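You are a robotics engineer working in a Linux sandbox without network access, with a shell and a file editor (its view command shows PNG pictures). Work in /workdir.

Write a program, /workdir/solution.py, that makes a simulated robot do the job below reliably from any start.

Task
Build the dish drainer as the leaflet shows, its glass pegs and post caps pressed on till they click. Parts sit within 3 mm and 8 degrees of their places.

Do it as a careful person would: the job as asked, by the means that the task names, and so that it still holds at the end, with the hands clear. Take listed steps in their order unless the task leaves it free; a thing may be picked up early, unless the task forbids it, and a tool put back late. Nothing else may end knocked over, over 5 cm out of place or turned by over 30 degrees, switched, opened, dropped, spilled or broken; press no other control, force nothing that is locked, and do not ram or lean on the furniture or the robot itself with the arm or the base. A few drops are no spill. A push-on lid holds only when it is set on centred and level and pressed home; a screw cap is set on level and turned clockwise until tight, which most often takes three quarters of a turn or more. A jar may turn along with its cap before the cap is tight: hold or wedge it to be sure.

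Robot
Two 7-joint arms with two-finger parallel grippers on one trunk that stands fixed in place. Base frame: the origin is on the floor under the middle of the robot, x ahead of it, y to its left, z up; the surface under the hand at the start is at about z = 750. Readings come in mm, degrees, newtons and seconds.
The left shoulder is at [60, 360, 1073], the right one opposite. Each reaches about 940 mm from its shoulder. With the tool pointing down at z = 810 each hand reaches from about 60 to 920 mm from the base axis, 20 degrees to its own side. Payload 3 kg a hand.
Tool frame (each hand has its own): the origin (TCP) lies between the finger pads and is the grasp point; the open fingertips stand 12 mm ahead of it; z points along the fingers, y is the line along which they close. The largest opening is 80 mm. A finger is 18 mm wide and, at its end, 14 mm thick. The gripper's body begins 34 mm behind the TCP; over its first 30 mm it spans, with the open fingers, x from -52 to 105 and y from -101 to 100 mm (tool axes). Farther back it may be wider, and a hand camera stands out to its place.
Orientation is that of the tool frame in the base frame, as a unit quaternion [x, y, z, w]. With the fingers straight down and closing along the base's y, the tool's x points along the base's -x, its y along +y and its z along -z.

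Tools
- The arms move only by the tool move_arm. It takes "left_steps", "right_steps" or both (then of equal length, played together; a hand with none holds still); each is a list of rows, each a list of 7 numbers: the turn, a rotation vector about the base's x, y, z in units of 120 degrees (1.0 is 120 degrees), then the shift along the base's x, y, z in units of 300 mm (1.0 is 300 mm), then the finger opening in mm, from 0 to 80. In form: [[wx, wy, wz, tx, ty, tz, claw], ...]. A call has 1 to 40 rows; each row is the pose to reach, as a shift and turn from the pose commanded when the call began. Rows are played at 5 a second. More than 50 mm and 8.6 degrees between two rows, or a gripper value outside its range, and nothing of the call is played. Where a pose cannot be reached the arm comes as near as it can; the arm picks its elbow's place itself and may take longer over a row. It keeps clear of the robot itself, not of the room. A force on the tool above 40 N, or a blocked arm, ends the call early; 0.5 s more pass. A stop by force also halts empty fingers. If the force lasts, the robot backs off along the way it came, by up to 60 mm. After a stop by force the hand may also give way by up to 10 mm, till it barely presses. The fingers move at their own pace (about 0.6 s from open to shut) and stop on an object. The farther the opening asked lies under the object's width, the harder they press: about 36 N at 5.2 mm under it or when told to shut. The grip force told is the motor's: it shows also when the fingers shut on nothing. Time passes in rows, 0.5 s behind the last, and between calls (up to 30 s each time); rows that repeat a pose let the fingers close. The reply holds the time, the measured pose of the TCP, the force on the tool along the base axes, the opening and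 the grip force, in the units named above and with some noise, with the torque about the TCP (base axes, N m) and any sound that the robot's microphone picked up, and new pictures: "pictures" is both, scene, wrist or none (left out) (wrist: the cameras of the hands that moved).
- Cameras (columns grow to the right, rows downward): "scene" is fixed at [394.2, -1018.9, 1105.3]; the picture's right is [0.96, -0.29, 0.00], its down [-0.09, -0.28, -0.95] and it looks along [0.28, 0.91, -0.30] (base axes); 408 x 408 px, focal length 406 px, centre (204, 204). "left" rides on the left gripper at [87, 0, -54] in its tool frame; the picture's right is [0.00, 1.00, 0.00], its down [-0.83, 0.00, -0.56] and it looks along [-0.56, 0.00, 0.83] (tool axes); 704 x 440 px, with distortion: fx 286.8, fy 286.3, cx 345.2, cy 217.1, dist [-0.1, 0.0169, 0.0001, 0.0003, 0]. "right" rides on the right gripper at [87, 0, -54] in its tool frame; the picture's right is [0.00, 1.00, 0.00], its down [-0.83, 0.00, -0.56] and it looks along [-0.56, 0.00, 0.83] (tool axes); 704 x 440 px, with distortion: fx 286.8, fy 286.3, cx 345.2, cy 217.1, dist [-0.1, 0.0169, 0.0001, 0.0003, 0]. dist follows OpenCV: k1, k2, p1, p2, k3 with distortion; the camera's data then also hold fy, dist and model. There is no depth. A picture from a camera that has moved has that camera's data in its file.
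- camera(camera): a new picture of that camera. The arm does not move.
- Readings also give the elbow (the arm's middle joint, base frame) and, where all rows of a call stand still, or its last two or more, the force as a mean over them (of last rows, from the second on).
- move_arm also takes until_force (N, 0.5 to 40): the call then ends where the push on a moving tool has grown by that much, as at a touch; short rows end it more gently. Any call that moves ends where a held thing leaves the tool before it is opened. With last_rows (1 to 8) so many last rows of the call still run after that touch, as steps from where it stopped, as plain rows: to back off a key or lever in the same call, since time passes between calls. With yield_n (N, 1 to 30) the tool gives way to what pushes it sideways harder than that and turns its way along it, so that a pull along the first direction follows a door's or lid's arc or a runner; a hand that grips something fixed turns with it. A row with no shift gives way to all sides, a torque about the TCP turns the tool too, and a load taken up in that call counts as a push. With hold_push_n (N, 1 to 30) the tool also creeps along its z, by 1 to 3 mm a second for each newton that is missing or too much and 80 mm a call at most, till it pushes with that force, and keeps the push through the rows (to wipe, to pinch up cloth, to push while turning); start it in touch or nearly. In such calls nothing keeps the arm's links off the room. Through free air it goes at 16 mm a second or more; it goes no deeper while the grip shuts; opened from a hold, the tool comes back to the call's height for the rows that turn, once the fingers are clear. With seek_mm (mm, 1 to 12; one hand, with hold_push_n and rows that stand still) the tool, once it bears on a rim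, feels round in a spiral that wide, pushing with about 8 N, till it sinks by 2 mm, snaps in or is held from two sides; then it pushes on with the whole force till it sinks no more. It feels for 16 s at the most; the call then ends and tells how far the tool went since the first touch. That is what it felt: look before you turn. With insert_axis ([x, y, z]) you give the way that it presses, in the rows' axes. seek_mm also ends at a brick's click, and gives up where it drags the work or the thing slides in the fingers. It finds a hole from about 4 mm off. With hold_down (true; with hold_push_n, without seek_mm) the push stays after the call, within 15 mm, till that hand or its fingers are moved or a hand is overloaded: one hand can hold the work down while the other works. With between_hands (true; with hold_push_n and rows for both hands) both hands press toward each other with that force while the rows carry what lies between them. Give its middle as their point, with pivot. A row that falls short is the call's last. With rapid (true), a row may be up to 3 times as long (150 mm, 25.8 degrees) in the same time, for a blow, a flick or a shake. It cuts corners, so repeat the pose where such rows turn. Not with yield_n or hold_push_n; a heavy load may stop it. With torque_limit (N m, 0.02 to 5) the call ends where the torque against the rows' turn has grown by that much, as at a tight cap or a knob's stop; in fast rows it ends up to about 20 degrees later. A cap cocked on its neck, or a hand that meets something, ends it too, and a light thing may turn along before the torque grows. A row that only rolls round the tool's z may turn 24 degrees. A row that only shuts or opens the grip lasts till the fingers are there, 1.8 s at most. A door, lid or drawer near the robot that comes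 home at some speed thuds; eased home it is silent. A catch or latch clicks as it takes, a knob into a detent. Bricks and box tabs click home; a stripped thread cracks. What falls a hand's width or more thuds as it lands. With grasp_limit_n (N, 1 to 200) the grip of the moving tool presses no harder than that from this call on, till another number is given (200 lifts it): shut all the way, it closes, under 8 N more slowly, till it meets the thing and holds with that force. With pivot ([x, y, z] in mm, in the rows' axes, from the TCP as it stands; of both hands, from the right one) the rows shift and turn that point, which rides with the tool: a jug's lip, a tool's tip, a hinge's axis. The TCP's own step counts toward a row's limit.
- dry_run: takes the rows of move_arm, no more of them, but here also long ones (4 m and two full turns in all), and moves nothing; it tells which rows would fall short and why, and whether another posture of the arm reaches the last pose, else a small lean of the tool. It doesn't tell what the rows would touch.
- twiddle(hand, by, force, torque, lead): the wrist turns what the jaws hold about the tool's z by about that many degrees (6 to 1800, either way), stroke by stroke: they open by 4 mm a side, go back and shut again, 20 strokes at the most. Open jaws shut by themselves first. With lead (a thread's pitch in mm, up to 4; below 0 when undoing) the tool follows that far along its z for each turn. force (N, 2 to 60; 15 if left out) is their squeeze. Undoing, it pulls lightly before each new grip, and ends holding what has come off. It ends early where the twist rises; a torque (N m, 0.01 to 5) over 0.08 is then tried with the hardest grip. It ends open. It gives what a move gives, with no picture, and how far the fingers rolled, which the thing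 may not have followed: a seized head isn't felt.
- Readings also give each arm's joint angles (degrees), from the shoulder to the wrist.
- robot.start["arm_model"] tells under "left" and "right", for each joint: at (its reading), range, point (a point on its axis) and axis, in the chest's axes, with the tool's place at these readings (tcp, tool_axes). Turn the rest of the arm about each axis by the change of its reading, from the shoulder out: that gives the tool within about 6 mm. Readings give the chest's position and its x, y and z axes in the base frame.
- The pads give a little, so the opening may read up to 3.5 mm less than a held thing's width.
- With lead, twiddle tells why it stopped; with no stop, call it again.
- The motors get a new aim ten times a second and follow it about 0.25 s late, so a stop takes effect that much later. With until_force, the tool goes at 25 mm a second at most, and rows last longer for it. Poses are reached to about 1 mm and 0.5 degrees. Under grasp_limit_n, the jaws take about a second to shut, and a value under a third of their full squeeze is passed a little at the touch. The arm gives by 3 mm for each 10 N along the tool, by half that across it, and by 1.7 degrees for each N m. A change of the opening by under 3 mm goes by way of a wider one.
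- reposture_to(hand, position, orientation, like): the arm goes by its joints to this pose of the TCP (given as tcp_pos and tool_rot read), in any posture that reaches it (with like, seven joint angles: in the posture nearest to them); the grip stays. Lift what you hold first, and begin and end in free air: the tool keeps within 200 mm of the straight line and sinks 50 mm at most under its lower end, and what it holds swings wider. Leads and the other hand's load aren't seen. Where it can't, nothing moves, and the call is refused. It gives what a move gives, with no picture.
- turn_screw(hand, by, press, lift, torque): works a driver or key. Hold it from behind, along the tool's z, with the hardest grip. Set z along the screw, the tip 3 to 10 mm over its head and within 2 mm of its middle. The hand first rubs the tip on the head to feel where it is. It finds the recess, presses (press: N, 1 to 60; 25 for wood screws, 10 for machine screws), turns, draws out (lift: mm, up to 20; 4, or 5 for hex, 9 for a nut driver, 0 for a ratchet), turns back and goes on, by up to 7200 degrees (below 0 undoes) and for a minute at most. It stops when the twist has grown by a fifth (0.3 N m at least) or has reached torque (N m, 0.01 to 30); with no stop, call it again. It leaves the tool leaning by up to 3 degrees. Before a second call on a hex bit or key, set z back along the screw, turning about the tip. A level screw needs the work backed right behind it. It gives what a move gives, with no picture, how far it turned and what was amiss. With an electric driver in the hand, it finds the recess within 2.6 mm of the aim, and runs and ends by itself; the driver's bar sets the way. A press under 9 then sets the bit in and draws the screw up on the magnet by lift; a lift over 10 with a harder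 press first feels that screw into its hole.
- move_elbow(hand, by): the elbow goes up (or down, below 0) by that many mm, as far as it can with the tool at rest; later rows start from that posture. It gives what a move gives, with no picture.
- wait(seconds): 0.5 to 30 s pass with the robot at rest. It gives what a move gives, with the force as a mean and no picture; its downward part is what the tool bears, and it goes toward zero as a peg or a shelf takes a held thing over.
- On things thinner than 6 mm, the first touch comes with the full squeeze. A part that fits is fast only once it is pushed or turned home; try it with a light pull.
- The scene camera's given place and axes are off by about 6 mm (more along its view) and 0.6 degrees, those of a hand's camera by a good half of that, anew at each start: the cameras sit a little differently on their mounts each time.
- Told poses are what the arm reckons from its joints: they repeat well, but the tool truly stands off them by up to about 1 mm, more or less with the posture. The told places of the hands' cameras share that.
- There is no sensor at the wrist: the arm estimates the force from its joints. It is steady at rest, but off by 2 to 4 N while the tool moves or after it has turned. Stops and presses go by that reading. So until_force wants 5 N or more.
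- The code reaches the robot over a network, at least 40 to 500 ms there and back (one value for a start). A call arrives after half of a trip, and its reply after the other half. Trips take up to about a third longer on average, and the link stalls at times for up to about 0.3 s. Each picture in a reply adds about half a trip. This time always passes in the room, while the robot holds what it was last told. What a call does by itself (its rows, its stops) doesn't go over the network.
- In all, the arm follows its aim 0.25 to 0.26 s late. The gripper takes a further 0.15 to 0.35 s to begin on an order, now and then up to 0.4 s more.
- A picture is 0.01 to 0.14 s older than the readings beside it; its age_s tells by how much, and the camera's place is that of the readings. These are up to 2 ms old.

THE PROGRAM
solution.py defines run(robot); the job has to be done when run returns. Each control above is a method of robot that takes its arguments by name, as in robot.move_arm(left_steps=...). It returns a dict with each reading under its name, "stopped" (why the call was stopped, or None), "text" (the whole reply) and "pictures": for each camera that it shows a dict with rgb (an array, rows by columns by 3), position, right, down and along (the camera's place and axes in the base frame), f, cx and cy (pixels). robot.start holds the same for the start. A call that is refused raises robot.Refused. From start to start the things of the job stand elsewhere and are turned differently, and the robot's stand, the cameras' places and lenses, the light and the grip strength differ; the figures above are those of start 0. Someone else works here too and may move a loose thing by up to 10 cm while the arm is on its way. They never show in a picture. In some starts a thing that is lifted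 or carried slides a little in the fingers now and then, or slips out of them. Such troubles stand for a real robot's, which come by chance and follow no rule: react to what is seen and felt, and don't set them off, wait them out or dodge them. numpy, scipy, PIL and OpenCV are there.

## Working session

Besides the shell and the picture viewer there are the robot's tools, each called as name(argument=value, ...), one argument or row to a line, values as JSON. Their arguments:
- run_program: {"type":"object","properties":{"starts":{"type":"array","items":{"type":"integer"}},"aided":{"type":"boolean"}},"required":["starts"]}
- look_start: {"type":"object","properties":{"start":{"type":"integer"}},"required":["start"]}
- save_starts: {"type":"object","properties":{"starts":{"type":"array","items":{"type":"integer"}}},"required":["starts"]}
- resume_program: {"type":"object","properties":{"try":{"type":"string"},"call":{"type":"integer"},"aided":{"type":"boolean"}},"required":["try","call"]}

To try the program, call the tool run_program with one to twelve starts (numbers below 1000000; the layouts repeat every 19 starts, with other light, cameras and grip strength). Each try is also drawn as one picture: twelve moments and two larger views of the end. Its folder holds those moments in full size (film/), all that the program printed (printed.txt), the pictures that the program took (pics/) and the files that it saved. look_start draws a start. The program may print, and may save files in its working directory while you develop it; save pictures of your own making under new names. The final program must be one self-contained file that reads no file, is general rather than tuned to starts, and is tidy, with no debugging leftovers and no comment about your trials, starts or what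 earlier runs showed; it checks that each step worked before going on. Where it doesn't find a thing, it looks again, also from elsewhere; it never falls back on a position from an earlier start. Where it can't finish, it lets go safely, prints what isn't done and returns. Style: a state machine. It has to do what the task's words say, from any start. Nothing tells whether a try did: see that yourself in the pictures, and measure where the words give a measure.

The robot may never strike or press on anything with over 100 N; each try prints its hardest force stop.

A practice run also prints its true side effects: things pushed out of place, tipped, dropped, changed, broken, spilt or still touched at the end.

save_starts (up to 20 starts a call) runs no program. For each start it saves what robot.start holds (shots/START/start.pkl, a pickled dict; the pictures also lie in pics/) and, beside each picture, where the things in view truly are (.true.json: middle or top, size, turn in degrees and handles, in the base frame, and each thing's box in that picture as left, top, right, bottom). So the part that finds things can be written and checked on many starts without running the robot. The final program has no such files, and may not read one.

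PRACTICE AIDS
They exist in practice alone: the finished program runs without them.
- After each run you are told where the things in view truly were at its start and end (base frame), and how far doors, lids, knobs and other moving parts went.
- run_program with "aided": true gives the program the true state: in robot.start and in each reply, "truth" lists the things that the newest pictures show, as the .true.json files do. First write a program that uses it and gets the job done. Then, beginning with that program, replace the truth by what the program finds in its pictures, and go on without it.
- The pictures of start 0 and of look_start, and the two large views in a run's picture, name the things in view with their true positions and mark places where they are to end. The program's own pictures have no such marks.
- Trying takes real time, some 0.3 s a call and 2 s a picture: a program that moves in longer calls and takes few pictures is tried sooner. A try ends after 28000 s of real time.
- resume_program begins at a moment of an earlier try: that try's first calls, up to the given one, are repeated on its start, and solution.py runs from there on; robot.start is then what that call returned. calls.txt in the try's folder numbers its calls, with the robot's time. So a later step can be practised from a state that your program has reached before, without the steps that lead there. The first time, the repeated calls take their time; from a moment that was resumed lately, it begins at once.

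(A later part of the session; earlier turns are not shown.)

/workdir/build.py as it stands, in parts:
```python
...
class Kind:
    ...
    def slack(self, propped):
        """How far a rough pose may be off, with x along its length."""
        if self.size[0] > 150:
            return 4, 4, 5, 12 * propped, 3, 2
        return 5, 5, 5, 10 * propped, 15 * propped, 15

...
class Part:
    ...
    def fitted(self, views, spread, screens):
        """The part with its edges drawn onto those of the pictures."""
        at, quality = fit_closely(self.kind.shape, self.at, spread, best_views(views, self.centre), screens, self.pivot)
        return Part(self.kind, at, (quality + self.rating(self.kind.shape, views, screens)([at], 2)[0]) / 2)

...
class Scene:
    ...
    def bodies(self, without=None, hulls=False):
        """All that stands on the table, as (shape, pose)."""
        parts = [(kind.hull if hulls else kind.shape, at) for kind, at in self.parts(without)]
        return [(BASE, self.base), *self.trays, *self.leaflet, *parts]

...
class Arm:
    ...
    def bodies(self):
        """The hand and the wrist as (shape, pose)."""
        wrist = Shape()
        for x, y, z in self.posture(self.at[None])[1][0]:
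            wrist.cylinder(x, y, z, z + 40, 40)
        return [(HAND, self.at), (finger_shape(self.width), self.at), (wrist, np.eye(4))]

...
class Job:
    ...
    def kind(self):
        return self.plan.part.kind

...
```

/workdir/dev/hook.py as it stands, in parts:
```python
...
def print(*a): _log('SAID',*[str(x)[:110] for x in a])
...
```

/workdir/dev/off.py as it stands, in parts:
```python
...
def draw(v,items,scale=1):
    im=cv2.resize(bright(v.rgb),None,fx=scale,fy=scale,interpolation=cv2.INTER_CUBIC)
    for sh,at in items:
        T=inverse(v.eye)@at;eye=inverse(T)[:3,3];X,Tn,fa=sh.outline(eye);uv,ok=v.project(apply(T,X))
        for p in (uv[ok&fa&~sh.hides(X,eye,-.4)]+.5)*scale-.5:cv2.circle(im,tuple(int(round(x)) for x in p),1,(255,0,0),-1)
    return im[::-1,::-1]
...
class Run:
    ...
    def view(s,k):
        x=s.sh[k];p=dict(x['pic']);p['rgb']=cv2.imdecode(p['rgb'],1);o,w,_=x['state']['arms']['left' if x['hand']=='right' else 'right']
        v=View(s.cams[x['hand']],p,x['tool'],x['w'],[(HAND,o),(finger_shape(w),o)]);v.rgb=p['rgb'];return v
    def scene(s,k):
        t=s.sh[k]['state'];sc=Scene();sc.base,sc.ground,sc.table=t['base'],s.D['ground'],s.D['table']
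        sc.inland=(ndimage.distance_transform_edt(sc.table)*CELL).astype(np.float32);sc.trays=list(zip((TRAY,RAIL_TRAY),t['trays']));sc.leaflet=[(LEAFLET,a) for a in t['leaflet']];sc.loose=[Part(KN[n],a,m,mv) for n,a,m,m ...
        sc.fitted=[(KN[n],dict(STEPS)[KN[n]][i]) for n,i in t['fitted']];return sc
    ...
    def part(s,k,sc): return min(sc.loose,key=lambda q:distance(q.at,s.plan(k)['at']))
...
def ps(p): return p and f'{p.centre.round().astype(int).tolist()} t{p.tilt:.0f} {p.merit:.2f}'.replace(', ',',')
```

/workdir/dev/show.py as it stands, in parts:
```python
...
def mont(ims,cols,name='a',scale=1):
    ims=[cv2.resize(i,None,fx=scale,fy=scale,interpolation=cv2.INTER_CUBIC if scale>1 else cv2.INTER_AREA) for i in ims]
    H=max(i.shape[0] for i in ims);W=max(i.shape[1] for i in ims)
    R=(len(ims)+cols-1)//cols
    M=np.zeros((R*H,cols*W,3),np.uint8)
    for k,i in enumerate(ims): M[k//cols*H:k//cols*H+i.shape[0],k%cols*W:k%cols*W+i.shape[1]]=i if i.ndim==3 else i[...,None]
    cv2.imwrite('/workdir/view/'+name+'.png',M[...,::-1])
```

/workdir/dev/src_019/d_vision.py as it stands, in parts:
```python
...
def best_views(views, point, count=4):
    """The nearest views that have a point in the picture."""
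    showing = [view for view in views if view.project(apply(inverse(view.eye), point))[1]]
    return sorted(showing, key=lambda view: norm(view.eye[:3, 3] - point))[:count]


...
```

```bash
cd /workdir; cat src/e_scene.py
```

```text
class Relief:
    """The height of whatever stands on each spot, on a grid twice as fine as the maps."""
    STEP = CELL / 2
    ORIGIN = np.array([MAP_X[0, 0], MAP_Y[0, 0]])

    def __init__(self, ground, bodies):
        self.layers = [np.kron(ground, np.ones((2, 2))).astype(np.float32)]
        for shape, at in bodies:
            for solid in shape.solids:
                self._raise(solid, at)

    def _cells(self, points):
        return [((points[..., k] - self.ORIGIN[k]) / self.STEP + 0.5).astype(int).clip(0, size - 1)
                for k, size in enumerate(self.layers[0].shape)]

    def _raise(self, solid, at):
        corners = apply(at, solid.centre) + np.outer((-1, 1), np.abs(at[:3, :3]) @ solid.half)
        window = tuple(slice(low, high + 1) for low, high in self._cells(corners))
        spots = np.dstack([*(np.mgrid[window] * self.STEP + self.ORIGIN[:, None, None]), 0 * self.layers[0][window]])
        enter, leave = solid.crossing(apply(inverse(at), spots), at[2, :3], 0)
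        self.layers[0][window] = np.maximum(self.layers[0][window], leave * (leave > enter))

    def height(self, points, margins):
        """For each margin, the greatest height within about so many mm of each point."""
        while len(self.layers) <= round(max(margins) / self.STEP):
            form = cv2.MORPH_RECT if len(self.layers) % 2 == 0 else cv2.MORPH_CROSS
            self.layers.append(cv2.dilate(self.layers[-1], cv2.getStructuringElement(form, (3, 3))))
        rows, columns = self._cells(np.asarray(points))
        cells = rows * self.layers[0].shape[1] + columns
        return np.array([self.layers[round(margin / self.STEP)].take(cells) for margin in margins])

    def depth(self, points, margins):
        """For each margin, how far each set of points has to rise to be clear."""
        return (self.height(points, margins) - points[..., 2]).max(-1)


# ---------------------------------------------------------------- what stands where

# The merits from which a part is worth a closer look, is taken to be there, and leaves no doubt about its pose.
LIKELY, SURE, CLEAR = 0.42, 0.52, 0.65
ALONG_ROD = (6, 2, 2, 0, 4, 3)          # how far the pose of a lying rod may be off once its sides are found


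@dataclass(eq=False)
class Part:
    kind: Kind
    at: np.ndarray
    merit: float = 0.0
    moves: int = 0              # how often it has been set down elsewhere
    failed: tuple = ()          # poses of the tool that did not get it
    origin: np.ndarray = None   # where it was lost, while it is doubtful that this is it

    @property
    def centre(self):
        return (self.at @ self.kind.middle)[:3, 3]

    @property
    def tilt(self):
        return angle(self.at[:3, 2], UP)

    @property
    def pivot(self):
        """The frame at its middle that is level, with x along its length."""
        length = self.at[:3, 2] if self.kind.is_round else self.at[:3, 0]
        return inverse(self.at) @ flat(*self.centre, np.degrees(np.arctan2(length[1], length[0])))

    def overlaps(self, other):
        points = apply(inverse(other.at) @ self.at, self.kind.hull.skin(6))
        return other.kind.hull.holds(points, 2).mean() > 0.2

    def pierces(self, other):
        if norm(self.centre - other.centre) > self.kind.shape.bounds[1] + other.kind.shape.bounds[1]:
            return False
        return other.kind.shape.holds(apply(inverse(other.at) @ self.at, self.kind.shape.skin(3)), -4).any()

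    @property
    def is_fallen_post(self):
        return self.kind is POST and abs(self.at[2, 2]) < 0.9

    def rating(self, shape, views, screens):
        """A function that rates poses near its own, by edges that are sought within so many pixels."""
        views = best_views(views, self.centre)
        if self.is_fallen_post:
            return lambda poses, reach: rate_posts(poses, views, 0.6 * reach, screens)
        return lambda poses, reach: rate(shape, self.kind.colour, poses, views, reach, screens)

    def searched(self, views, spread, screens):
        """The part at the best rated pose round about."""
        at = climb(self.rating(self.kind.shape.sketch, views, screens), self.at, spread, self.pivot)
        return Part(self.kind, at, self.rating(self.kind.shape, views, screens)([at], 2)[0])

    def fitted(self, views, spread, screens):
        """The part with its edges drawn onto those of the pictures."""
        at, quality = fit_closely(self.kind.shape, self.at, spread, best_views(views, self.centre), screens, self.pivot)
        return Part(self.kind, at, (quality + self.rating(self.kind.shape, views, screens)([at], 2)[0]) / 2)

    def shaken(self, views, spread, screens, count):
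        """The best of so many fits that begin round about."""
        draws = np.vstack([np.zeros(6), np.random.default_rng(count).normal(size=(count, 6)) * spread])
        starts = self.at @ self.pivot @ nudges(draws) @ inverse(self.pivot)
        return likeliest(Part(self.kind, at).fitted(views, spread, screens) for at in starts)

    def slid(self, views, screens):
        """A long thin part at the best rated place along its own length, whichever way round."""
        ways = sorted(range(-46, 47, 2), key=abs)
        if self.kind in RAILS:
            steps = [(along, 0, 0, roll, 0, 0) for along in ways if along % 6 == 0 for roll in range(0, 360, 15)]
        elif self.kind in (POST, PEG) and self.tilt > 20:
            steps = [(0, 0, along, flip, 0, 0) for along in ways for flip in (0, 180)]
        else:
            return self
        poses = self.at @ self.kind.middle @ nudges(np.array(steps)) @ inverse(self.kind.middle)
        poses = poses[self.kind.is_round | (poses[:, 2, 2] > -0.1)]
        return Part(self.kind, poses[self.rating(self.kind.shape, views, screens)(poses, 3).argmax()])

    def refined(self, views, spread, screens):
        """The part as the pictures show it, from a rough pose."""
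        rough = self.searched(views, spread, screens)
        slid = rough.slid(views, screens)
        return (rough if slid is rough else slid.searched(views, spread, screens)).fitted(views, spread, screens)

    def levelled(self, relief):
        """The part in the nearest square posture, resting on what is under it."""
        up, middle = self.at[2, :3], self.kind.middle
        square = up * (np.abs(up) == np.abs(up).max())
        if self.kind.is_round:
            square = up * ((0, 0, 1) if abs(up[2]) > 0.7 else (1, 1, 0))
        at = self.at @ middle @ pose(rotation=swing(square, up)) @ inverse(middle)
        return Part(self.kind, shifted(at, relief.depth(apply(at, self.kind.shape.skin(5)), [0])[0] * UP))

    def settled(self, views, screens):
        """The part resting squarely, unless the pictures clearly show it propped on something."""
        square = self.fitted(views, self.kind.slack(False), screens)
        if square.merit > 0.9:
            return square
        spread = self.kind.slack(True)
        propped = square.searched(views, spread, screens).fitted(views, spread, screens)
        propped.merit -= 0.04
        return likeliest([square, propped])


def standing(kind, relief, spot):
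    """The poses in which a round part can stand near a spot."""
    places = np.mgrid[-100:101:2.5, -100:101:2.5].reshape(2, -1).T
    places = spot[:2] + places[np.argsort(norm(places))]
    levels = relief.height(places, [4])[0]
    return nudges(np.c_[places, levels, np.zeros((len(places), 3))][levels < TABLE + 25])


def bridging(kind, relief, spot):
    """The poses in which a rod can lie or lean near a spot, on whatever is under it."""
    along, pitches, poses = np.linspace(-0.5, 0.5, 25) * kind.size[2], np.radians(np.arange(-70, 71, 2)), []
    over = 12 + np.outer(np.cos(pitches), np.arange(-12, 13)).round().astype(int)
    lifts = (kind.size[0] / 2 * np.cos(pitches)[:, None] - np.outer(np.sin(pitches), along)).astype(np.float32)
    grid = np.mgrid[-126:127:9, -125:126:2.5, :1].reshape(3, -1).T
    for yaw in range(0, 360, 8):
        places = apply(flat(*spot, yaw), grid)
        under = relief.height(places[:, None] + np.outer(along, turn((0, 0, yaw))[:, 0]), [2.5])[0]
        levels = (under[:, over] + lifts).max(-1)
        lowest = (levels == ndimage.minimum_filter1d(levels, 21)) & (levels < TABLE + 110) & (np.abs(pitches) < 1.2)
        place, pitch = np.nonzero(lowest & ((grid[:, :1] % 18 == 0) | (np.abs(pitches) > 0.4)))
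        middles = nudges(np.c_[places[place, :2], levels[place, pitch], np.outer(0 * place + yaw, UP)])
        poses.append(middles @ nudges(np.outer(90 - np.degrees(pitches[pitch]), (0, 0, 0, 0, 1, 0))))
    return np.concatenate(poses) @ inverse(kind.middle)


def distinct(kind, poses, merits, count):
    """The best rated ones of many poses of a rod that do not share a line."""
    found = []
    while len(poses) and len(found) < count:
        found.append(Part(kind, poses[merits.argmax()], merits.max()))
        apart = norm(apply_each(inverse(found[-1].at) @ poses, np.outer((0, 80), UP))[..., :2]).max(1) > 12
        poses, merits = poses[apart], merits[apart]
    return found


def leaning_in(cup):
    """The poses in which a post can lean in the cup, either way up."""
    feet = [radius * turn((0, 0, yaw))[0] for yaw in range(120, 241, 30) for radius in (8, 16)]
    leans = [pose(foot + 7 * UP, swing(UP, (16, 0, 81) - foot)) @ POST.middle @ posture @ inverse(POST.middle)
             for foot in feet for posture in (UPRIGHT, INVERTED)]
    return np.concatenate([cup @ flat(0, 0, 0, yaw) @ leans for yaw in range(0, 360, 6)])


def likeliest(parts):
    return max(parts, key=lambda part: part.merit)


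def best_of(rivals, views, screens):
    """The best settled one of several rough poses of a part."""
    rivals = sorted(rivals, key=lambda part: -part.merit)[:3]
    return likeliest(part.settled(views, screens) for part in rivals)


class Scene:
    """The table, the things that stay where they are, the drainer so far, and the loose parts."""

    def __init__(self):
        self.base = None
        self.ground = self.table = None
        self.inland = None          # how far each spot lies from the table's edges
        self.trays, self.leaflet = [], []
        self.loose = []
        self.ruled_out = []         # what looked like a part from afar, and is none
        self.fitted = []            # (kind, seat)

    def parts(self, without=None):
        """The loose and the fitted parts, as (kind, pose)."""
        return ([(part.kind, part.at) for part in self.loose if part is not without]
                + [(kind, self.base @ seat) for kind, seat in self.fitted])

    def bodies(self, without=None, hulls=False):
        """All that stands on the table, as (shape, pose)."""
        parts = [(kind.hull if hulls else kind.shape, at) for kind, at in self.parts(without)]
        return [(BASE, self.base), *self.trays, *self.leaflet, *parts]

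    def relief(self, without=None, more=()):
        return Relief(self.ground, [*self.bodies(without, hulls=True), *more])

    def when_due(self, kind):
        """The scene as it will be once the steps before this kind's are done."""
        later, earlier = copy.copy(self), KINDS[:KINDS.index(kind)]
        later.loose = [part for part in self.loose if part.kind not in earlier]
        later.fitted = self.fitted + [(other, seat) for other in earlier for seat in self.open_seats(other)]
        return later

    @property
    def due(self):
        """The kind of part whose turn it is."""
        return next((kind for kind in KINDS if self.open_seats(kind)), None)

    def open_seats(self, kind):
        return [seat for seat in dict(STEPS)[kind] if not any(seat is taken for _, taken in self.fitted)]

    def stock(self, kind):
        return [part for part in self.loose if part.kind is kind]

    def missing(self, kind):
        return len(self.open_seats(kind)) - len(self.stock(kind))

    def is_certain(self):
        """Whether all parts are found, each either clearly seen or standing as it came packed."""
        clear = [part.merit > CLEAR or part.kind in PACKED and part.tilt < 3 for part in self.loose]
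        return all(clear) and not any(map(self.missing, KINDS))

    def find_base(self, views):
        """Look for the base all over the table."""
        tries = []
        for x, y, yaw in patches(colour_map(views, "green", TABLE + FLOOR), 300, 190, 1, range(0, 180, 3)):
            tries += [search(BASE, None, flat(x, y, TABLE, yaw + k), (4, 4, 0, 0, 0, 1.5), views) for k in (0, 180)]
        if not tries:
            return False
        best = tries[rate(BASE, None, tries, views, 2).argmax()]
        at, quality = fit(BASE, best, (5, 5, 0, 0, 0, 2), views)
        if quality > 0.35:
            self.base = at
        return quality > 0.35

    def track_base(self, views, more=()):
        """Follow the drainer, which slides easily, and tie the other hand's views to the first one by it."""
        if not views:
            return False
        frame = Shape()
        frame.join(BASE, np.eye(4))
        for kind, seat in self.fitted:
            if kind in FRAME:
                frame.join(kind.shape, seat)
        screens = [body for body in self.bodies()[1:] if body[0] not in [kind.shape for kind in FRAME]] + list(more)
        for reach, least in ((0, 0.5), (5, 0.5), (12, 0.5), (0, 0.4)):
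            at = search(frame, None, self.base, (reach, reach, 0, 0, 0, reach / 3), views, screens) if reach else self.base
            body = Estimate(flat(*at[:2, 3], TABLE, heading(at)), (3, 3, 0.7, 0.1, 0.1, 1))
            errors = [FIXED] + [VIEW_ERROR if view.camera is views[0].camera else ARM_ERROR for view in views[1:]]
            sightings = [Sighting(view, frame, body, screens, Estimate(view.tool, error))
                         for view, error in zip(views, errors)]
            adjust(sightings)
            self.quality = [agreement([s]) for s in sightings]
            if agreement(sightings) > least:
                self.base = body.at
                for sighting in sightings:
                    sighting.view.tool = sighting.tool.at
                return True
        return False

    def seat_pose(self, kind, seat, views, more=()):
        """Where a part belongs now; the tips of the posts that it goes on are looked up, as posts have some play."""
        at = self.base @ seat
        posts = [self.base @ place for other, place in self.fitted if other is POST
                 and kind.hull.holds(apply(inverse(seat), [[*place[:2, 3], seat[2, 3] + 1]]), 0)[0]]
        if not posts:
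            return at
        screens = [body for body in self.bodies() if body[0] is not POST.shape] + list(more)
        seen = [fit(POST.shape, post, (0.3, 0.3, 0.3, 0.6, 0.6, 0), views, screens)[0] for post in posts]
        due, found = (apply_each(inverse(at) @ np.array(poses), POST.size[2] * UP[None])[:, 0] for poses in (posts, seen))
        yaw = np.degrees(np.cross(due, found)[:, 2].sum() / (np.sum(due[:, :2] ** 2) + 1))
        return at @ flat(*(found - due).mean(0)[:2], 0, yaw)

    def chart_room(self, views):
        """Find the table's edges, the wall with its window sill, the trays, the leaflet and the cloths."""
        wood = colour_map(views, "wood", TABLE)
        bare = ndimage.binary_opening(wood > 0.6, iterations=3)
        rows, columns = MAP_X[bare.sum(1) > 40, 0], MAP_Y[0, bare.sum(0) > 40]
        front, right, wall = rows.min(), columns.min(), columns.max()
        self.table = (MAP_X > front) & (MAP_Y > right) & (MAP_Y < wall)
        self.inland = (ndimage.distance_transform_edt(self.table) * CELL).astype(np.float32)
        self.ground = np.full(MAP_X.shape, TABLE)
        self.ground[(MAP_Y > wall - 55) & (MAP_X < front + 130)] = TABLE + 250
        self.ground[MAP_Y > wall] = TABLE + 2000

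        self.trays = []
        spots = patches(colour_map(views, "grey", TABLE + PLATE) * self.table, 312, 208, 2, range(-30, 31, 3))
        for shape, (x, y, yaw) in zip((TRAY, RAIL_TRAY), sorted(spots, key=lambda spot: -spot[1])):
            self.trays.append((shape, search(shape, "grey", flat(x, y, TABLE, yaw), (8, 8, 0, 0, 0, 2), views)))
        self.refit_trays(views)

        covered = np.nan_to_num(1 - wood, nan=1) * (MAP_X > front + 380)
        tries = [flat(x, y, TABLE, yaw) for x in np.arange(380, 560, 5) + front
                 for y in np.arange(right + 210, wall - 210, 10) for yaw in range(-20, 21, 2)]
        sheet, around = np.mgrid[4:40:8, -200:201:20, :1], np.mgrid[-36:0:8, -200:201:20, :1]
        beside = np.mgrid[-10:30:2, -222:223:444, :1]
        merit = 0
        for points, weight in ((sheet, 2), (around, -1), (beside, -0.5)):
            cells = (apply_each(np.array(tries), points.reshape(3, -1).T)[..., :2] - Relief.ORIGIN) / CELL
            merit = merit + weight * sample(covered, cells[..., ::-1]).mean(1)
        at = search(LEAFLET, None, tries[merit.argmax()] @ LEAFLET_LEAN, (3, 8, 0, 0, 0, 1), views,
                    pivot=inverse(LEAFLET_LEAN))
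        self.leaflet = [(LEAFLET, at)]

        for colour in ("blue", "yellow"):
            cloth = ndimage.binary_closing(colour_map(views, colour, TABLE + 12) * self.table > 0.5, iterations=4)
            inside = ndimage.distance_transform_edt(ndimage.binary_opening(cloth, iterations=3)) * CELL
            self.ground = np.maximum(self.ground, TABLE + np.minimum(4 * inside, 25))

    def refit_trays(self, views):
        screens = [(part.kind.hull, part.at) for part in self.loose]
        self.trays = [(shape, fit(shape, at, (5, 5, 0, 0, 0, 2), views, screens)[0]) for shape, at in self.trays]

    def lookalikes(self, kind):
        """The leaflet and the known parts that could pass for this kind by their colour."""
        colours = (kind.colour, "cream") if kind is POST else (kind.colour,)
        return self.leaflet + [(other.shape, at) for other, at in self.parts() if other.colour in colours]

    def guesses(self, kind, views, count):
        """Rough poses of a kind of part, from where its colour shows."""
        relief = Relief(self.ground, [(BASE, self.base), *self.trays])
        open_ground = ndimage.binary_dilation(self.table, iterations=1 if kind.is_round else 30)
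        open_ground &= (self.ground < TABLE + 500) & ~footprint(*self.leaflet[0], 0)
        screens = self.lookalikes(kind)
        if kind.colour == "green":
            open_ground &= ~footprint(BASE, self.base, 3)
        for posture in kind.postures:
            length, width, height = kind.extent(posture)
            chart = open_ground * np.minimum(*(colour_map(views, kind.trace, TABLE + 5 + share * height, screens)
                                               for share in (0.25, 0.8)))
            yaws = [0] if abs(length - width) < 1 else range(0, 180, 45 if length < 30 > width else 3)
            for x, y, yaw in patches(chart, length, width, count, yaws, self.table):
                level = min(relief.height((x, y), [0])[0], TABLE + 25)
                ends_differ = posture is LYING and length < 150
                for more in range(0, 360, 90 if kind in (CAP, HOOP) else 180) if ends_differ else [0]:
                    yield kind.resting(posture, x, y, level, yaw + more)

    def resting_parts(self, kind, views, poses):
        """The likeliest parts that the pictures show at some rough poses."""
        screens, found = self.bodies(), []
        rough = [Part(kind, at).searched(views, kind.slack(False), screens) for at in poses]
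        rough.sort(key=lambda part: -part.merit)
        while rough and len(found) < self.missing(kind) + 2:
            rivals = [part for part in rough if norm(part.centre - rough[0].centre) < 15]
            found.append(best_of(rivals, views, screens))
            rough = [part for part in rough if part not in rivals]
        return self.weighed(found, views)

    def find(self, kind, views, spot=None, least=LIKELY, reach=np.inf):
        """Add the parts of a kind that the pictures show and that are not known yet; near a spot, in any pose."""
        packed = [Part(kind, at @ place) for shape, at in self.trays if shape is TRAY for place in PACKED.get(kind, ())]
        self._adopt([part.fitted(views, (2, 2, 0.3, 0, 0, 1), self.bodies()) for part in packed], SURE)
        if not (missing := self.missing(kind)):
            return
        for count in (missing + 5, missing + 25):
            found = self.resting_parts(kind, views, [at for at in self.guesses(kind, views, count)
                                                     if spot is None or norm(at[:2, 3] - spot[:2]) < reach])
            if reach < np.inf or sum(part.merit > CLEAR for part in found) >= missing:
                break
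        doubtful = [part.centre for part in found[:missing] if part.merit < CLEAR]
        if spot is not None:
            doubtful = [spot] + [centre for centre in doubtful if norm((centre - spot)[:2]) > 130]
        for centre in doubtful:
            found += self.tumbled(kind, views, centre)
        self._adopt([replace(part, origin=spot if part.merit < CLEAR else None) for part in found], least)

    def tumbled(self, kind, views, spot):
        """Parts that may have come to rest near a spot."""
        views = views if len(views) < 6 else best_views(views, spot, 6)
        known = self.lookalikes(kind) + [(BASE, self.base)] * (kind.colour == "green")
        floor = Relief(self.ground, [(BASE, self.base), *self.leaflet])
        cloud = Cloud(views, kind.trace, spot, known, floor, self.inland_at)
        poses = cloud.poses(kind.shape, 10) + [self.base @ seat for seat in self.open_seats(kind)]
        screens, relief = self.bodies(), self.relief()
        found = self.weighed([Part(kind, at).refined(views, kind.slack(True), screens) for at in poses], views)
        again = [part.refined(views, kind.slack(True), screens) for part in found[:4]]
        again += [part.levelled(relief).refined(views, kind.slack(False), screens) for part in found[:3]]
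        found += self.weighed(again, views)
        return found + (self.dull_posts(views, spot) if kind is POST and likeliest(found).merit < 0.75 else [])

    def dull_posts(self, views, spot):
        """Posts near a spot that their colour does not give away: steel mirrors what is round it."""
        screens, relief = self.bodies(), self.relief()
        poses = bridging(POST, relief, spot)
        lying = distinct(POST, poses, rate_posts(poses, views, 2.2, screens), 20)
        lying = self.weighed([part.slid(views, screens).refined(views, ALONG_ROD, screens) for part in lying], views)
        for kept in (4, 2):
            lying = self.weighed([part.shaken(views, ALONG_ROD, screens, 24 // kept) for part in lying[:kept]], views)
        poses = standing(POST, relief, spot)
        merits = np.concatenate([rate(POST.shape.sketch, None, some, views, 3) for some in batches(poses)])
        upright = [part.fitted(views, POST.slack(False), screens) for part in distinct(POST, poses, merits, 6)]
        upright = [likeliest(upright).shaken(views, (1.5, 1.5, 1, 0, 0, 0), screens, 6)]
        for poses in [leaning_in(at) for kind, at in self.parts() if kind is CUP]:
            best = poses[np.argsort(-rate_posts(poses, views, 2, []))[:20]]
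            upright.append(likeliest(Part(POST, at).fitted(views, (2, 2, 2, 3, 3, 3), screens) for at in best))
        return lying + self.weighed(upright, views)

    def inland_at(self, points):
        return sample(self.inland, (points[..., :2] - Relief.ORIGIN)[..., ::-1] / CELL)

    def in_cup(self, part):
        """Whether a part is a post that stands in the cup."""
        middles = [apply(inverse(at), part.centre) - 63 * UP for kind, at in self.parts() if kind is CUP]
        return part.kind is POST and abs(part.at[2, 2]) > 0.9 and any(norm(way * (1, 1, 4)) < 22 for way in middles)

    def weighed(self, parts, views):
        """The parts, the likeliest first, with less merit where they float, would fall, sink in or cross another."""
        floor, relief = Relief(0 * self.ground + TABLE, [(BASE, self.base)]), self.relief()
        others = [Part(*entry) for entry in self.parts()]
        compass = np.transpose([turn((0, 0, yaw))[0] for yaw in range(0, 360, 10)])
        for part in parts:
            if self.in_cup(part):
                part.merit -= 0.06
                continue
            if part.is_fallen_post:
                halves = [apply(part.at, [point for point in POST.shape.skin(5) if (point[2] - 50) * way > 0])
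                          for way in (-1, 1)]
                misfits = [(-relief.depth(half, [1.25])[0], (self.floor_at(half) - half[:, 2]).max()) for half in halves]
                part.merit -= 0.01 * np.clip(np.max(misfits) - 1, 0, 5)
            elif part.kind is POST:
                lengthwise = rate_posts([part.at], best_views(views, part.centre), 1.2, self.bodies())[0]
                part.merit -= max((part.merit if part.tilt > 12 else 0.25) - lengthwise, 0) / 2
            points = apply(part.at, part.kind.hull.skin(5))
            gaps = points[:, 2] - relief.height(points, [2.5, 5]) + 100 * (self.inland_at(points) == 0)
            afloat = gaps[0].min()
            overhang = -((points[gaps[1] < max(afloat, 0) + 6] - part.centre) @ compass).max(0).min()
            sunk = floor.height(part.centre, [0])[0] - part.centre[2] + min(part.kind.size) / 2
            crossed = any(part.pierces(other) or other.pierces(part) for other in others)
            part.merit -= 0.02 * max(afloat - 4, 0) + 0.04 * max(sunk - 3, 0) + np.clip(overhang / 100, 0, 0.15)
            part.merit -= 0.15 * crossed + 0.3 * (self.inland_at(part.centre) == 0)
        return sorted(parts, key=lambda part: -part.merit)

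    def reviewed(self, part, views):
        """A known part as close pictures show it, whichever way up it turns out to be."""
        kind, rest = part.kind, copy.copy(self)
        rest.loose = [other for other in self.loose if other is not part]
        screens, spread = rest.bodies(), kind.slack(part.tilt % 90 > 1)
        rivals = [part.fitted(views, spread, screens), part.searched(views, spread, screens).settled(views, screens)]
        if kind in (CAP, CUP) and likeliest(rivals).merit < 0.85:
            level = part.centre[2] - kind.extent(part.at)[2] / 2
            rough = [Part(kind, kind.resting(posture, *part.centre[:2], level, yaw)) for posture in kind.postures
                     for yaw in (range(0, 360, 45) if posture is LYING else [0])]
            rivals.append(best_of([one.searched(views, kind.slack(False), screens) for one in rough], views, screens))
        if kind in (POST, PEG) and part.tilt > 20:
            rivals = rest.weighed([*rivals, part.refined(views, spread, screens)], views)
            if rivals[0].merit < 0.8 and len(views) > 1:
                rivals += [one for one in rest.tumbled(kind, views, part.centre) if norm(one.centre - part.centre) < 60]
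                rivals += rest.weighed([likeliest(rivals).shaken(views, ALONG_ROD, screens, 30)], views)
        return likeliest(rivals)

    def _adopt(self, parts, least):
        """Take on the likeliest of the parts, unless another one is in their place."""
        self.tried = parts
        for part in sorted(parts, key=lambda part: -part.merit):
            known = [Part(kind, at) for kind, at in self.parts() if not (kind is CUP and self.in_cup(part))]
            known += self.ruled_out * bool(part.merit < CLEAR)
            if part.merit > least and self.missing(part.kind) and not any(part.overlaps(other) for other in known):
                self.loose.append(part)

    def off_base(self, points):
        """How far points lie outside the base."""
        return (np.abs(apply(inverse(self.base), points)[..., :2]) - (150, 95)).max(-1)

    def floor_at(self, points):
        return TABLE + FLOOR * (self.off_base(points) < -5)

    def seat_of(self, part):
        """The open seat that a part sits in, if any."""
        for seat in self.open_seats(part.kind):
            due = nearest_alike(part.kind, self.base @ seat, part.at)
            miss = offset(due @ part.kind.middle, part.at @ part.kind.middle)
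            if norm(miss[:3]) < 2.5 and norm(miss[3:]) < 4:
                return seat
        return None

    def mark_fitted(self, part, seat):
        self.loose.remove(part)
        self.fitted.append((part.kind, seat))

    def mark_loose(self, kind, seat):
        self.fitted = [entry for entry in self.fitted if entry[1] is not seat]
        self.loose.append(Part(kind, self.base @ seat))
        return self.loose[-1]
```

```bash
cd /workdir; export OMP_NUM_THREADS=1; cat > dev/t.py <<'E'
from off import *
R=Run('019_start150');sc=R.scene(136);p=R.part(136,sc)
vs=[R.view(k) for k in(136,137)]
mont([draw(v,[(p.kind.shape,p.at)],1) for v in vs],2)
print(ps(p.fitted(vs,p.kind.slack(True),sc.bodies(p))),len(best_views(vs,p.centre)))
E
python dev/t.py; grep -n -A14 "^def best_views" src/d_vision.py
```

```text
[596,-145,756] t0 0.00 0
159:def best_views(views, point, count=4):
160-    """The nearest views that have a point in the picture."""
161-    showing = [view for view in views if view.project(apply(inverse(view.eye), point))[1]]
162-    return sorted(showing, key=lambda view: norm(view.eye[:3, 3] - point))[:count]
163-
164-
165-# ---------------------------------------------------------------- fitting shapes to pictures
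166-
167-class Estimate:
168-    """A pose with its expected errors (mm and degrees, in its own axes); a zero holds that freedom fixed."""
169-
170-    def __init__(self, at, spread=FIXED, pivot=np.eye(4)):
171-        self.prior, self.back = at @ pivot, inverse(pivot)
172-        self.spread = np.array(spread, float)
173-        self.free = np.flatnonzero(self.spread)
```

View /workdir/view/a.png

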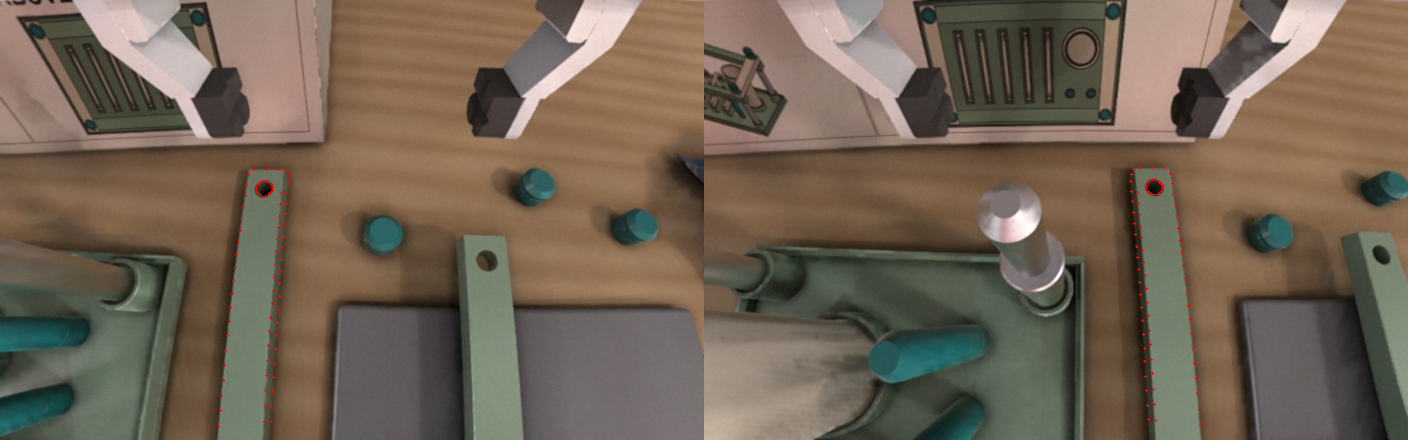

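```bash
cd /workdir; for s in 147 144 148 151; do python dev/lg.py 019_start$s "post cap [lr]" >/dev/null; n=$(grep -n "== post cap" runs/019_start$s/log.txt | head -1 | cut -d: -f1); python dev/lg.py 019_start$s "== post cap" | cut -c1-1500; echo; done; sed -n '/^def agreement/,/^def climb/p' src/d_vision.py
```

```text
019_start147 cap r0 [782 -131 757] -> [627 -435 750] t0 DOWN0 0/0; hoop l1 [534 238 794] t0 seat 15/15; i#12 .64 d0; !the plate hoop slipped out of the fingers; L#15 (hoop (618 -24 776) 90 .81); hoop r2 [617 -23 776] -> [665 -480 750] t90 DOWN0 50/40; hoop l1 [624 237 794] t0 seat 15/15; hoop l4 [579 238 794] t0 seat 15/15; i#28 .67 d0; hoop l4 [669 237 794] t0 seat 15/15; hoop l4 [714 237 794] t0 seat 15/15; hoop r3 [665 -480 786] t0 seat 0/0; peg l0 [741 342 798] t0 seat 0/0; 
!INJ glass peg [725 276 802]; L#51 ( peg (774 276 764) 92 .85); peg l12 [773 276 764] -> [777 72 767] t92 DOWN89 2/2; peg l3 [777 112 756] -> [507 90 750] t90 DOWN0 45/45; peg l0 [507 90 789] t0 seat 0/0; peg l0 [792 342 798] t0 seat 0/0; cup l2 [570 474 792] t0 seat 0/0; post l2 [533 344 817] t0 seat 15/15; post l0 [637 343 817] t0 seat 0/0; post l0 [689 343 817] t0 seat 0/0; 
!INJ post [694 292 801]; L#92 ( (695 292 816) 0 .74); post l0 [695 292 816] t0 seat 0/0; post l0 [585 343 817] t0 seat 0/0; i#101 .68 d1; 
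!INJ post [627 273 803]; L#104 ( (681 277 775) 90 .71); post l4 [681 277 774] -> [560 315 758] t90 DOWN0 30/60; i#108 .56 d0; post l0 [560 315 816] t0 seat 0/0; i#111 .66 d1; rail r3 [635 -200 771] t0 seat 0/0; rail r1 [634 -252 772] t0 seat 0/0; 
!INJ long rail [695 -56 906]; L#127 (rail (747 -70 773) 9 .80); rail r7 [746 -70 772] t9 seat 9/15; rail r0 [576 -458 760] t3 seat 3/0; i#139 .69 d1; 
!INJ short rail [612 -100 902]; L#142 (rail (626 -106 819) 37 .83); rail r4 [626 -105 819] t37 seat 22/15; rail r0 [614 -303 772] t0 seat 0/0; cap r4 [900 -309 757] t0 seat 30/30; 
!INJ post cap [546 62 903]; L#165 ; !A post cap was not found.; S#169 ; cap r3 [908 -235 757] -> [672 -345 758] t0 DOWN0 45/45; !the right arm fell short; cap r6 [908 -235 757] -> [545 -480 750] t0 DOWN0 45/45; !the right arm fell short; cap r7 [908 -235 757] -> [597 -480 750] t0 DOWN0 45/45; !the right arm fell short; cap r8 [908 -235 757] -> [597 -480 750] t0 DOWN0 45/45; !the right arm fell short; cap r9 [908 -235 757] -> [597 -480 750] t0 DOWN0 45/45; !the right arm fell short; cap r10 [908 -235 757] -> [597 -480 750] t0 DOWN0 45/45; !the right arm fell short; cap r11 [908 -235 757] -> [567 -532 750] t0 DOWN0 45/45; !the right arm fell short; cap r12 [908 -235 757] -> [567 -532 750] t0 DOWN0 45/45; !the right arm fell short; cap r13 [908 -235 757] -> [567 -532 750] t0 DOWN0 45/45; !the right arm fell short; cap r14 [908 -235 757] -> [567 -532 750] t0 DOWN0 45/45; !the right arm fell short; cap r15 [908 -235 757] -> [567 -532 750] t0 DOWN0 45/45; !the right arm fell short; cap r16 [908 -235 757] -> [567 -532 750] t0 DOWN0 45/45; !the right arm fell short; cap r17 [908 -235 757] -> [567 -532 750] t0 DOWN0 45/45; !the right arm fell short; cap r18 [908 -235 757] -> [567 -532 750] t0 DOWN0 45/45; !the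 right arm fell short; cap r19 [908 -235 757] -> [567 -532 750] t0 DOWN0 45/45; !the right arm fell short; cap r20 [908 -235 757] -> [567 -532 750] t0 DOWN0 45/45; !the right arm fell short; cap r21 [908 -235 757] -> [567 -532 750] t0 DOWN0 45/45; !the right arm fell short; cap r

019_start144 cap l1 [828 133 757] -> [522 -75 758] t0 DOWN0 15/15; i#16 .69 d1; hoop l1 [715 389 794] t0 seat 0/0; hoop l4 [670 389 794] t0 seat 0/0; hoop l4 [625 388 794] t0 seat 0/0; hoop l4 [580 388 794] t0 seat 0/0; hoop l4 [535 387 794] t0 seat 0/0; peg l0 [740 496 798] t0 seat 0/0; 
!INJ glass peg [644 39 825]; L#48 ( peg (615 33 795) 53 .92); peg r3 [615 32 794] t53 seat 23/30; peg l0 [791 496 798] t0 seat 0/0; cup l7 [522 90 777] t90 seat 60/30; 
!INJ cutlery cup [676 79 871]; L#65 ( cup (814 103 785) 100 .91); cup l8 [814 102 784] -> [680 -141 795] t100 DOWN89 5/21; cup r6 [702 -180 785] t90 seat 45/45; post l1 [688 495 817] t0 seat 0/0; 
!INJ post [687 495 870]; L#82 ( (739 454 766) 90 .89); post l9 [738 454 765] -> [544 314 768] t90 DOWN89 0/4; post l7 [515 262 757] t90 seat 45/45; post l1 [532 493 817] t0 seat 0/0; post l0 [636 495 817] t0 seat 0/0; 
!INJ post [635 494 900]; L#104 ( (635 495 817) 0 .80); post l0 [584 494 817] t0 seat 0/0; post l0 [635 495 817] t0 seat 0/0; rail l1 [655 -112 771] t0 seat 0/0; rail r1 [612 -345 756] t0 seat 0/0; rail l0 [561 -178 772] t0 seat 0/0; rail r0 [559 -312 756] t0 seat 0/0; 
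!INJ short rail [676 -12 903]; L#145 (rail (682 -84 768) 25 .93); rail r3 [681 -84 768] t25 seat 0/0; cap l3 [537 25 757] t0 seat 15/15; cap r6 [885 -103 757] t0 seat 30/30; !the post cap slipped out of the fingers; L#164 ( cap (812 -10 757) 89 .80); cap l0 [522 -75 766] t0 seat 0/0; !the post cap slipped out of the fingers; L#170 ; !A post cap was not found.; S#174 ; cap r3 [863 -147 757] t0 seat 15/15; !no post cap is at hand; !A post cap was not found.; S#195 ( cap (810 -11 760) 89 .79); !no post cap is at hand; !Not done: 2 x post cap

019_start148 cap r0 [525 -146 757] -> [582 -480 750] t0 DOWN0 0/0; hoop l2 [716 241 794] t0 seat 0/0; !the left arm fell short; hoop l3 [716 241 794] t0 seat 15/15; !the left arm fell short; hoop l4 [716 241 793] t0 seat 30/30; !the left arm fell short; hoop l4 [716 241 793] t0 seat 0/0; !plate hoop: met; !a plate hoop gone; L#23 (hoop (717 241 795) 0 .81); hoop l2 [716 241 794] t0 seat 0/0; !plate hoop: met; !plate hoop: met; hoop l5 [671 245 794] t0 seat 0/0; i#38 .69 d0; hoop l4 [626 248 794] t0 seat 15/15; hoop l4 [581 252 794] t0 seat 15/15; hoop l4 [536 256 794] t0 seat 15/15; peg l0 [751 345 798] t0 seat 0/0; peg l0 [802 340 798] t0 seat 0/0; cup l1 [786 268 801] t0 seat 0/0; i#70 .85 d26; 
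!INJ cutlery cup [719 14 854]; L#73 ( cup (873 41 775) 90 .87); cup l0 [872 40 775] -> [834 155 775] t90 DRAG 25/25; L#79 ( cup (854 114 773) 88 .85); cup l9 [853 114 773] -> [544 -195 787] t88 DOWN89 17/20; cup r5 [522 -157 777] t90 seat 60/30; post l3 [698 348 817] t0 seat 30/30; post l0 [595 357 817] t0 seat 0/0; 
!INJ post [678 237 809]; L#100 ( (740 232 772) 100 .77); post l8 [740 232 771] -> [544 179 768] t100 DOWN89 10/0; post l7 [515 127 757] t90 seat 45/45; post l0 [543 361 817] t0 seat 0/0; 
!INJ post [682 204 803]; L#117 ( (713 147 773) 81 .66); post l14 [713 146 773] -> [740 241 776] t81 DOWN89 39/30; post l4 [770 292 765] -> [492 292 750] t90 DOWN0 30/60; !a post otherwise; i#125 .65 d2; post l8 [766 294 763] -> [544 96 768] t90 DOWN89 0/0; post l7 [515 45 757] t90 seat 45/45; post l0 [647 353 817] t0 seat 0/0; i#136 .68 d0; rail r3 [585 -232 771] t0 seat 0/0; rail r0 [639 -288 771] t0 seat 0/0; rail r1 [664 -389 769] t3 seat 3/0; !the short rail slipped out of the fingers; L#160 (rail (666 -312 764) 2 .92); rail r1 [525 -475 765] t6 seat 9/15; rail r0 [666 -312 763] t2 seat 0/0; cap r4 [843 -151 757] t0 seat 15/15; cap r5 [914 -320 756] t0 seat 30/30; 
!INJ post cap [808 -22 903]; L#188 ( cap (808 -22 757) 0 .71); cap r3 [861 -407 757] t0 seat 15/15; cap r0 [582 -480 758] t0 seat 0/0; !no post cap is at hand; S#201 ( cap (807 -20 758) 0 .62); !no post cap is at hand; !Not done: 1 x post cap

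019_start151 cap l0 [767 106 757] -> [612 607 750] t0 DOWN0 0/0; !post cap: it has moved; !a post cap gone; i#15 .03 d13; L#17 ( cap (780 14 757) 0 .75); cap l1 [780 13 757] -> [612 607 750] t0 DOWN0 15/15; i#21 .69 d0; hoop l1 [658 380 794] t0 seat 0/0; hoop l3 [613 380 794] t0 seat 0/0; 
!INJ plate hoop [622 220 808]; L#33 (hoop (622 220 810) 0 .81); hoop l3 [568 381 794] t0 seat 0/0; hoop l0 [622 219 810] t0 seat 0/0; hoop l4 [478 381 794] t0 seat 0/0; hoop l4 [523 382 794] t0 seat 0/0; peg l0 [685 486 798] t0 seat 0/0; peg l0 [737 485 797] t0 seat 0/0; cup l0 [470 141 793] t0 seat 0/0; 
!INJ cutlery cup [626 67 861]; L#71 ( cup (620 71 816) 8 .80); cup l0 [620 70 815] t8 seat 8/0; post l0 [529 487 817] t0 seat 0/0; 
!INJ post [559 404 869]; L#83 ( (470 413 776) 90 .80); post l9 [470 412 775] -> [499 239 768] t90 DOWN89 0/5; post l7 [470 187 757] t90 seat 45/45; i#91 .83 d10; !the post does not sit in its place; post l0 [549 274 819] t0 seat 0/0; !the drainer is not where it was; post l0 [581 486 817] t0 seat 0/0; post l0 [477 487 817] t0 seat 0/0; 
!INJ post [497 468 801]; L#117 ( (498 469 817) 0 .73); post l0 [633 486 817] t0 seat 0/0; post l0 [497 468 817] t0 seat 0/0; rail l0 [594 -108 771] t0 seat 0/0; rail r2 [852 -210 756] t0 seat 0/0; rail r0 [590 -313 764] t5 seat 5/0; rail l0 [531 -163 772] t0 seat 0/0; cap r4 [831 -119 757] t0 seat 15/15; cap r2 [821 -169 757] t0 seat 15/15; 
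!INJ post cap [717 -11 902]; L#172 ( cap (799 82 757) 0 .81); cap l0 [612 607 758] t0 seat 0/0; cap r0 [718 -195 765] t0 seat 0/0; !no post cap is at hand; S#186 ( cap (799 82 757) 0 .74); !no post cap is at hand; !Not done: 1 x post cap

def agreement(sightings):
    """The share of the edge samples in sight that the pictures bear out."""
    return sum(s.hits for s in sightings) / (sum(s.count for s in sightings) + 4)


def fit(shape, at, spread, views, screens=(), pivot=np.eye(4), reaches=(6, 5, 4, 3, 2, 2, 2)):
    body = Estimate(at, spread, pivot)
    sightings = [Sighting(view, shape, body, screens) for view in views]
    adjust(sightings, reaches)
    return body.at, agreement(sightings)


def fit_closely(shape, at, spread, views, screens, pivot):
    """A fit that is led by the colour cues, and ends on whatever edges are there."""
    body = Estimate(at, spread, pivot)
    adjust([Sighting(view, shape, body, screens) for view in views], (5, 4, 3))
    sightings = [Sighting(view, shape.plain, body, screens) for view in views]
    adjust(sightings, (2, 2))
    return body.at, agreement(sightings)


def rate(shape, colour, poses, views, reach, screens=()):
    """For many poses at once, how well colour and contrast bear out the shape's edges, from 0 to 1."""
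    poses = np.asarray(poses)
    total, count = np.zeros(len(poses)), np.zeros(len(poses))
    for view in views:
        at = inverse(view.eye) @ poses
        if not view.project(apply(at[0], shape.edges[:, :3]))[1].any():
            continue
        eyes = -np.einsum("nji,nj->ni", at[:, :3, :3], at[:, :3, 3])
        points, tangents, facing = shape.outline(eyes[:, None])
        pixels, normals, seen = view.edges(at, points, tangents)
        seen &= facing & view.sees(apply(poses[0], points[0]), screens)
        inner, outer = pixels - reach * normals, pixels + reach * normals
        step = sample(view.tone, inner) - sample(view.tone, outer)
        merit = np.tanh(contrast(step, shape.edges[:, 12:15]) / 0.2)
        if colour:
            seen &= view.clear(pixels) | (norm(points - eyes[:, None]) < IN_HAND)
            merit = np.maximum(merit, np.tanh(norm(step) / 0.2) * (1 - sample(view.colour(colour), outer)))
            merit *= np.maximum(sample(view.colour(colour), inner), shape.edges[:, 13] < 0)
        total, count = total + np.sum(merit * seen, 1), count + seen.sum(1)
    return total / (np.maximum(count, 0.8 * count[0]) + 0.1 * len(shape.edges))


# A post is read in strips across it. Their places along it, and how far each gives way to an end in a slanting view:
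STRIPS = np.array([(-4, 5, 14, 23, 32, 42, 52, 61, 70, 79, 90, 101, 112),
                   (-7, 7, 5, 3, 2, 0, -2, -3, -5, -7, 7, 2, -3)], np.float32)
STRETCHES = np.repeat(np.eye(4) / (1, 8, 1, 2), (1, 8, 1, 2), 0)
# What each cue counts for at the foot, along the shaft, at the shoulder and along the pin.
POST_CUES = np.array([
    (0, 0.41, -0.48, -0.16),        # edges as far apart as the shaft's
    (-0.23, 0.28, 0, 0),            # the weaker of the two
    (0, 0, 0, 0.44),                # edges as far apart as the pin's
    (0, -0.75, 0.48, 0),            # change from strip to strip
    (0.3, -0.36, -0.3, -0.47),      # the least change along the middle
    (0, 0.21, 0, 0.23),             # change beside it
    (0, 0.1, 0, 0),                 # brighter than what is beside it
    (0, 0.27, 0, 0.45),             # another hue than what is beside it
    (0, -0.29, 0, 0),               # another hue than steel
    (0, 0.04, -0.07, -0.25),        # in sight at all
])


def batches(poses):
    return np.array_split(np.asarray(poses), len(poses) // 400 + 1)


def post_cues(view, poses, reach, screens):
    """The cues between each strip and the next for many poses of a post, and how well each such piece is in sight."""
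    at = (inverse(view.eye) @ poses).astype(np.float32)
    axes, feet = at[:, None, :3, 2], at[:, None, :3, 3]
    side = np.cross(axes, unit(feet + 60 * axes))
    sine = norm(side)
    middles = feet + (STRIPS[0] + STRIPS[1] * np.sqrt(1.001 - sine ** 2) / np.maximum(sine, 0.5))[..., None] * axes
    pixels, seen = view.project(middles)
    way = view.project(middles + unit(side))[0] - pixels
    half = [radius * way + off * unit(way) for radius in (4.4, 7.8) for off in (-reach, reach)]
    across = pixels + np.array([*(-step for step in half[::-1]), 0 * way, *half])
    heights = apply_each(poses, np.outer(STRIPS[0], UP))[..., 2] - TABLE
    seen &= (view.clear(across[1:8]) & (sample(view.covered([*screens, *view.screens]), across[1:8]) < heights + 10)).all(0)
    tone = sample(view.tone, across)
    steps, change = tone[[1, 7, 3, 5]] - tone[[0, 8, 2, 6]], norm(np.diff(tone, axis=2))
    edges = np.tanh(np.sqrt(np.maximum(dot(steps[:, :, 1:], steps[:, :, :-1]), 0)) / 0.15)
    core, flanks = tone[3:6, :, 1:].mean(0), tone[::8, :, 1:]
    hue, hues = core[..., ::2] - core[..., 1:2], flanks[..., ::2] - flanks[..., 1:2]
    cues = [edges[:2].mean(0), edges[:2].min(0), edges[2:].mean(0), np.tanh(change[1:8] / 0.25).mean(0),
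            np.tanh(change[3:6].min(0) / 0.1), np.tanh(change[::8] / 0.25).mean(0),
            np.tanh((core.sum(-1) - flanks.sum(-1).max(0)) / 0.6), np.tanh(norm(hues - hue).min(0) / 0.05),
            np.tanh(norm(hue - 0.65 * (view.camera.wood + (-0.17, 0.27))) / 0.15), np.ones(core.shape[:2])]
    return np.array(cues, np.float32), (seen[:, 1:] & seen[:, :-1]) * np.clip(2 * sine - 0.6, 0, 1)


def rate_posts(poses, views, reach, screens):
    """For many poses at once, how much a post is borne out. Steel has no colour to go by, but is even lengthwise."""
    merits = []
    for some in batches(poses):
        total, count = np.zeros((len(some), len(STRETCHES))), 0.7
        for view in views:
            cues, seen = post_cues(view, some, reach, screens)
            total, count = total + seen * np.einsum("cns,cs->ns", cues, POST_CUES @ STRETCHES.T), count + seen
        merits.append(np.sum(total / count, 1))
    return np.interp(np.concatenate(merits), (-1, 0.97, 2), (-1.17, 0.8, 1))


def climb(rating, at, spread, pivot=np.eye(4)):
```

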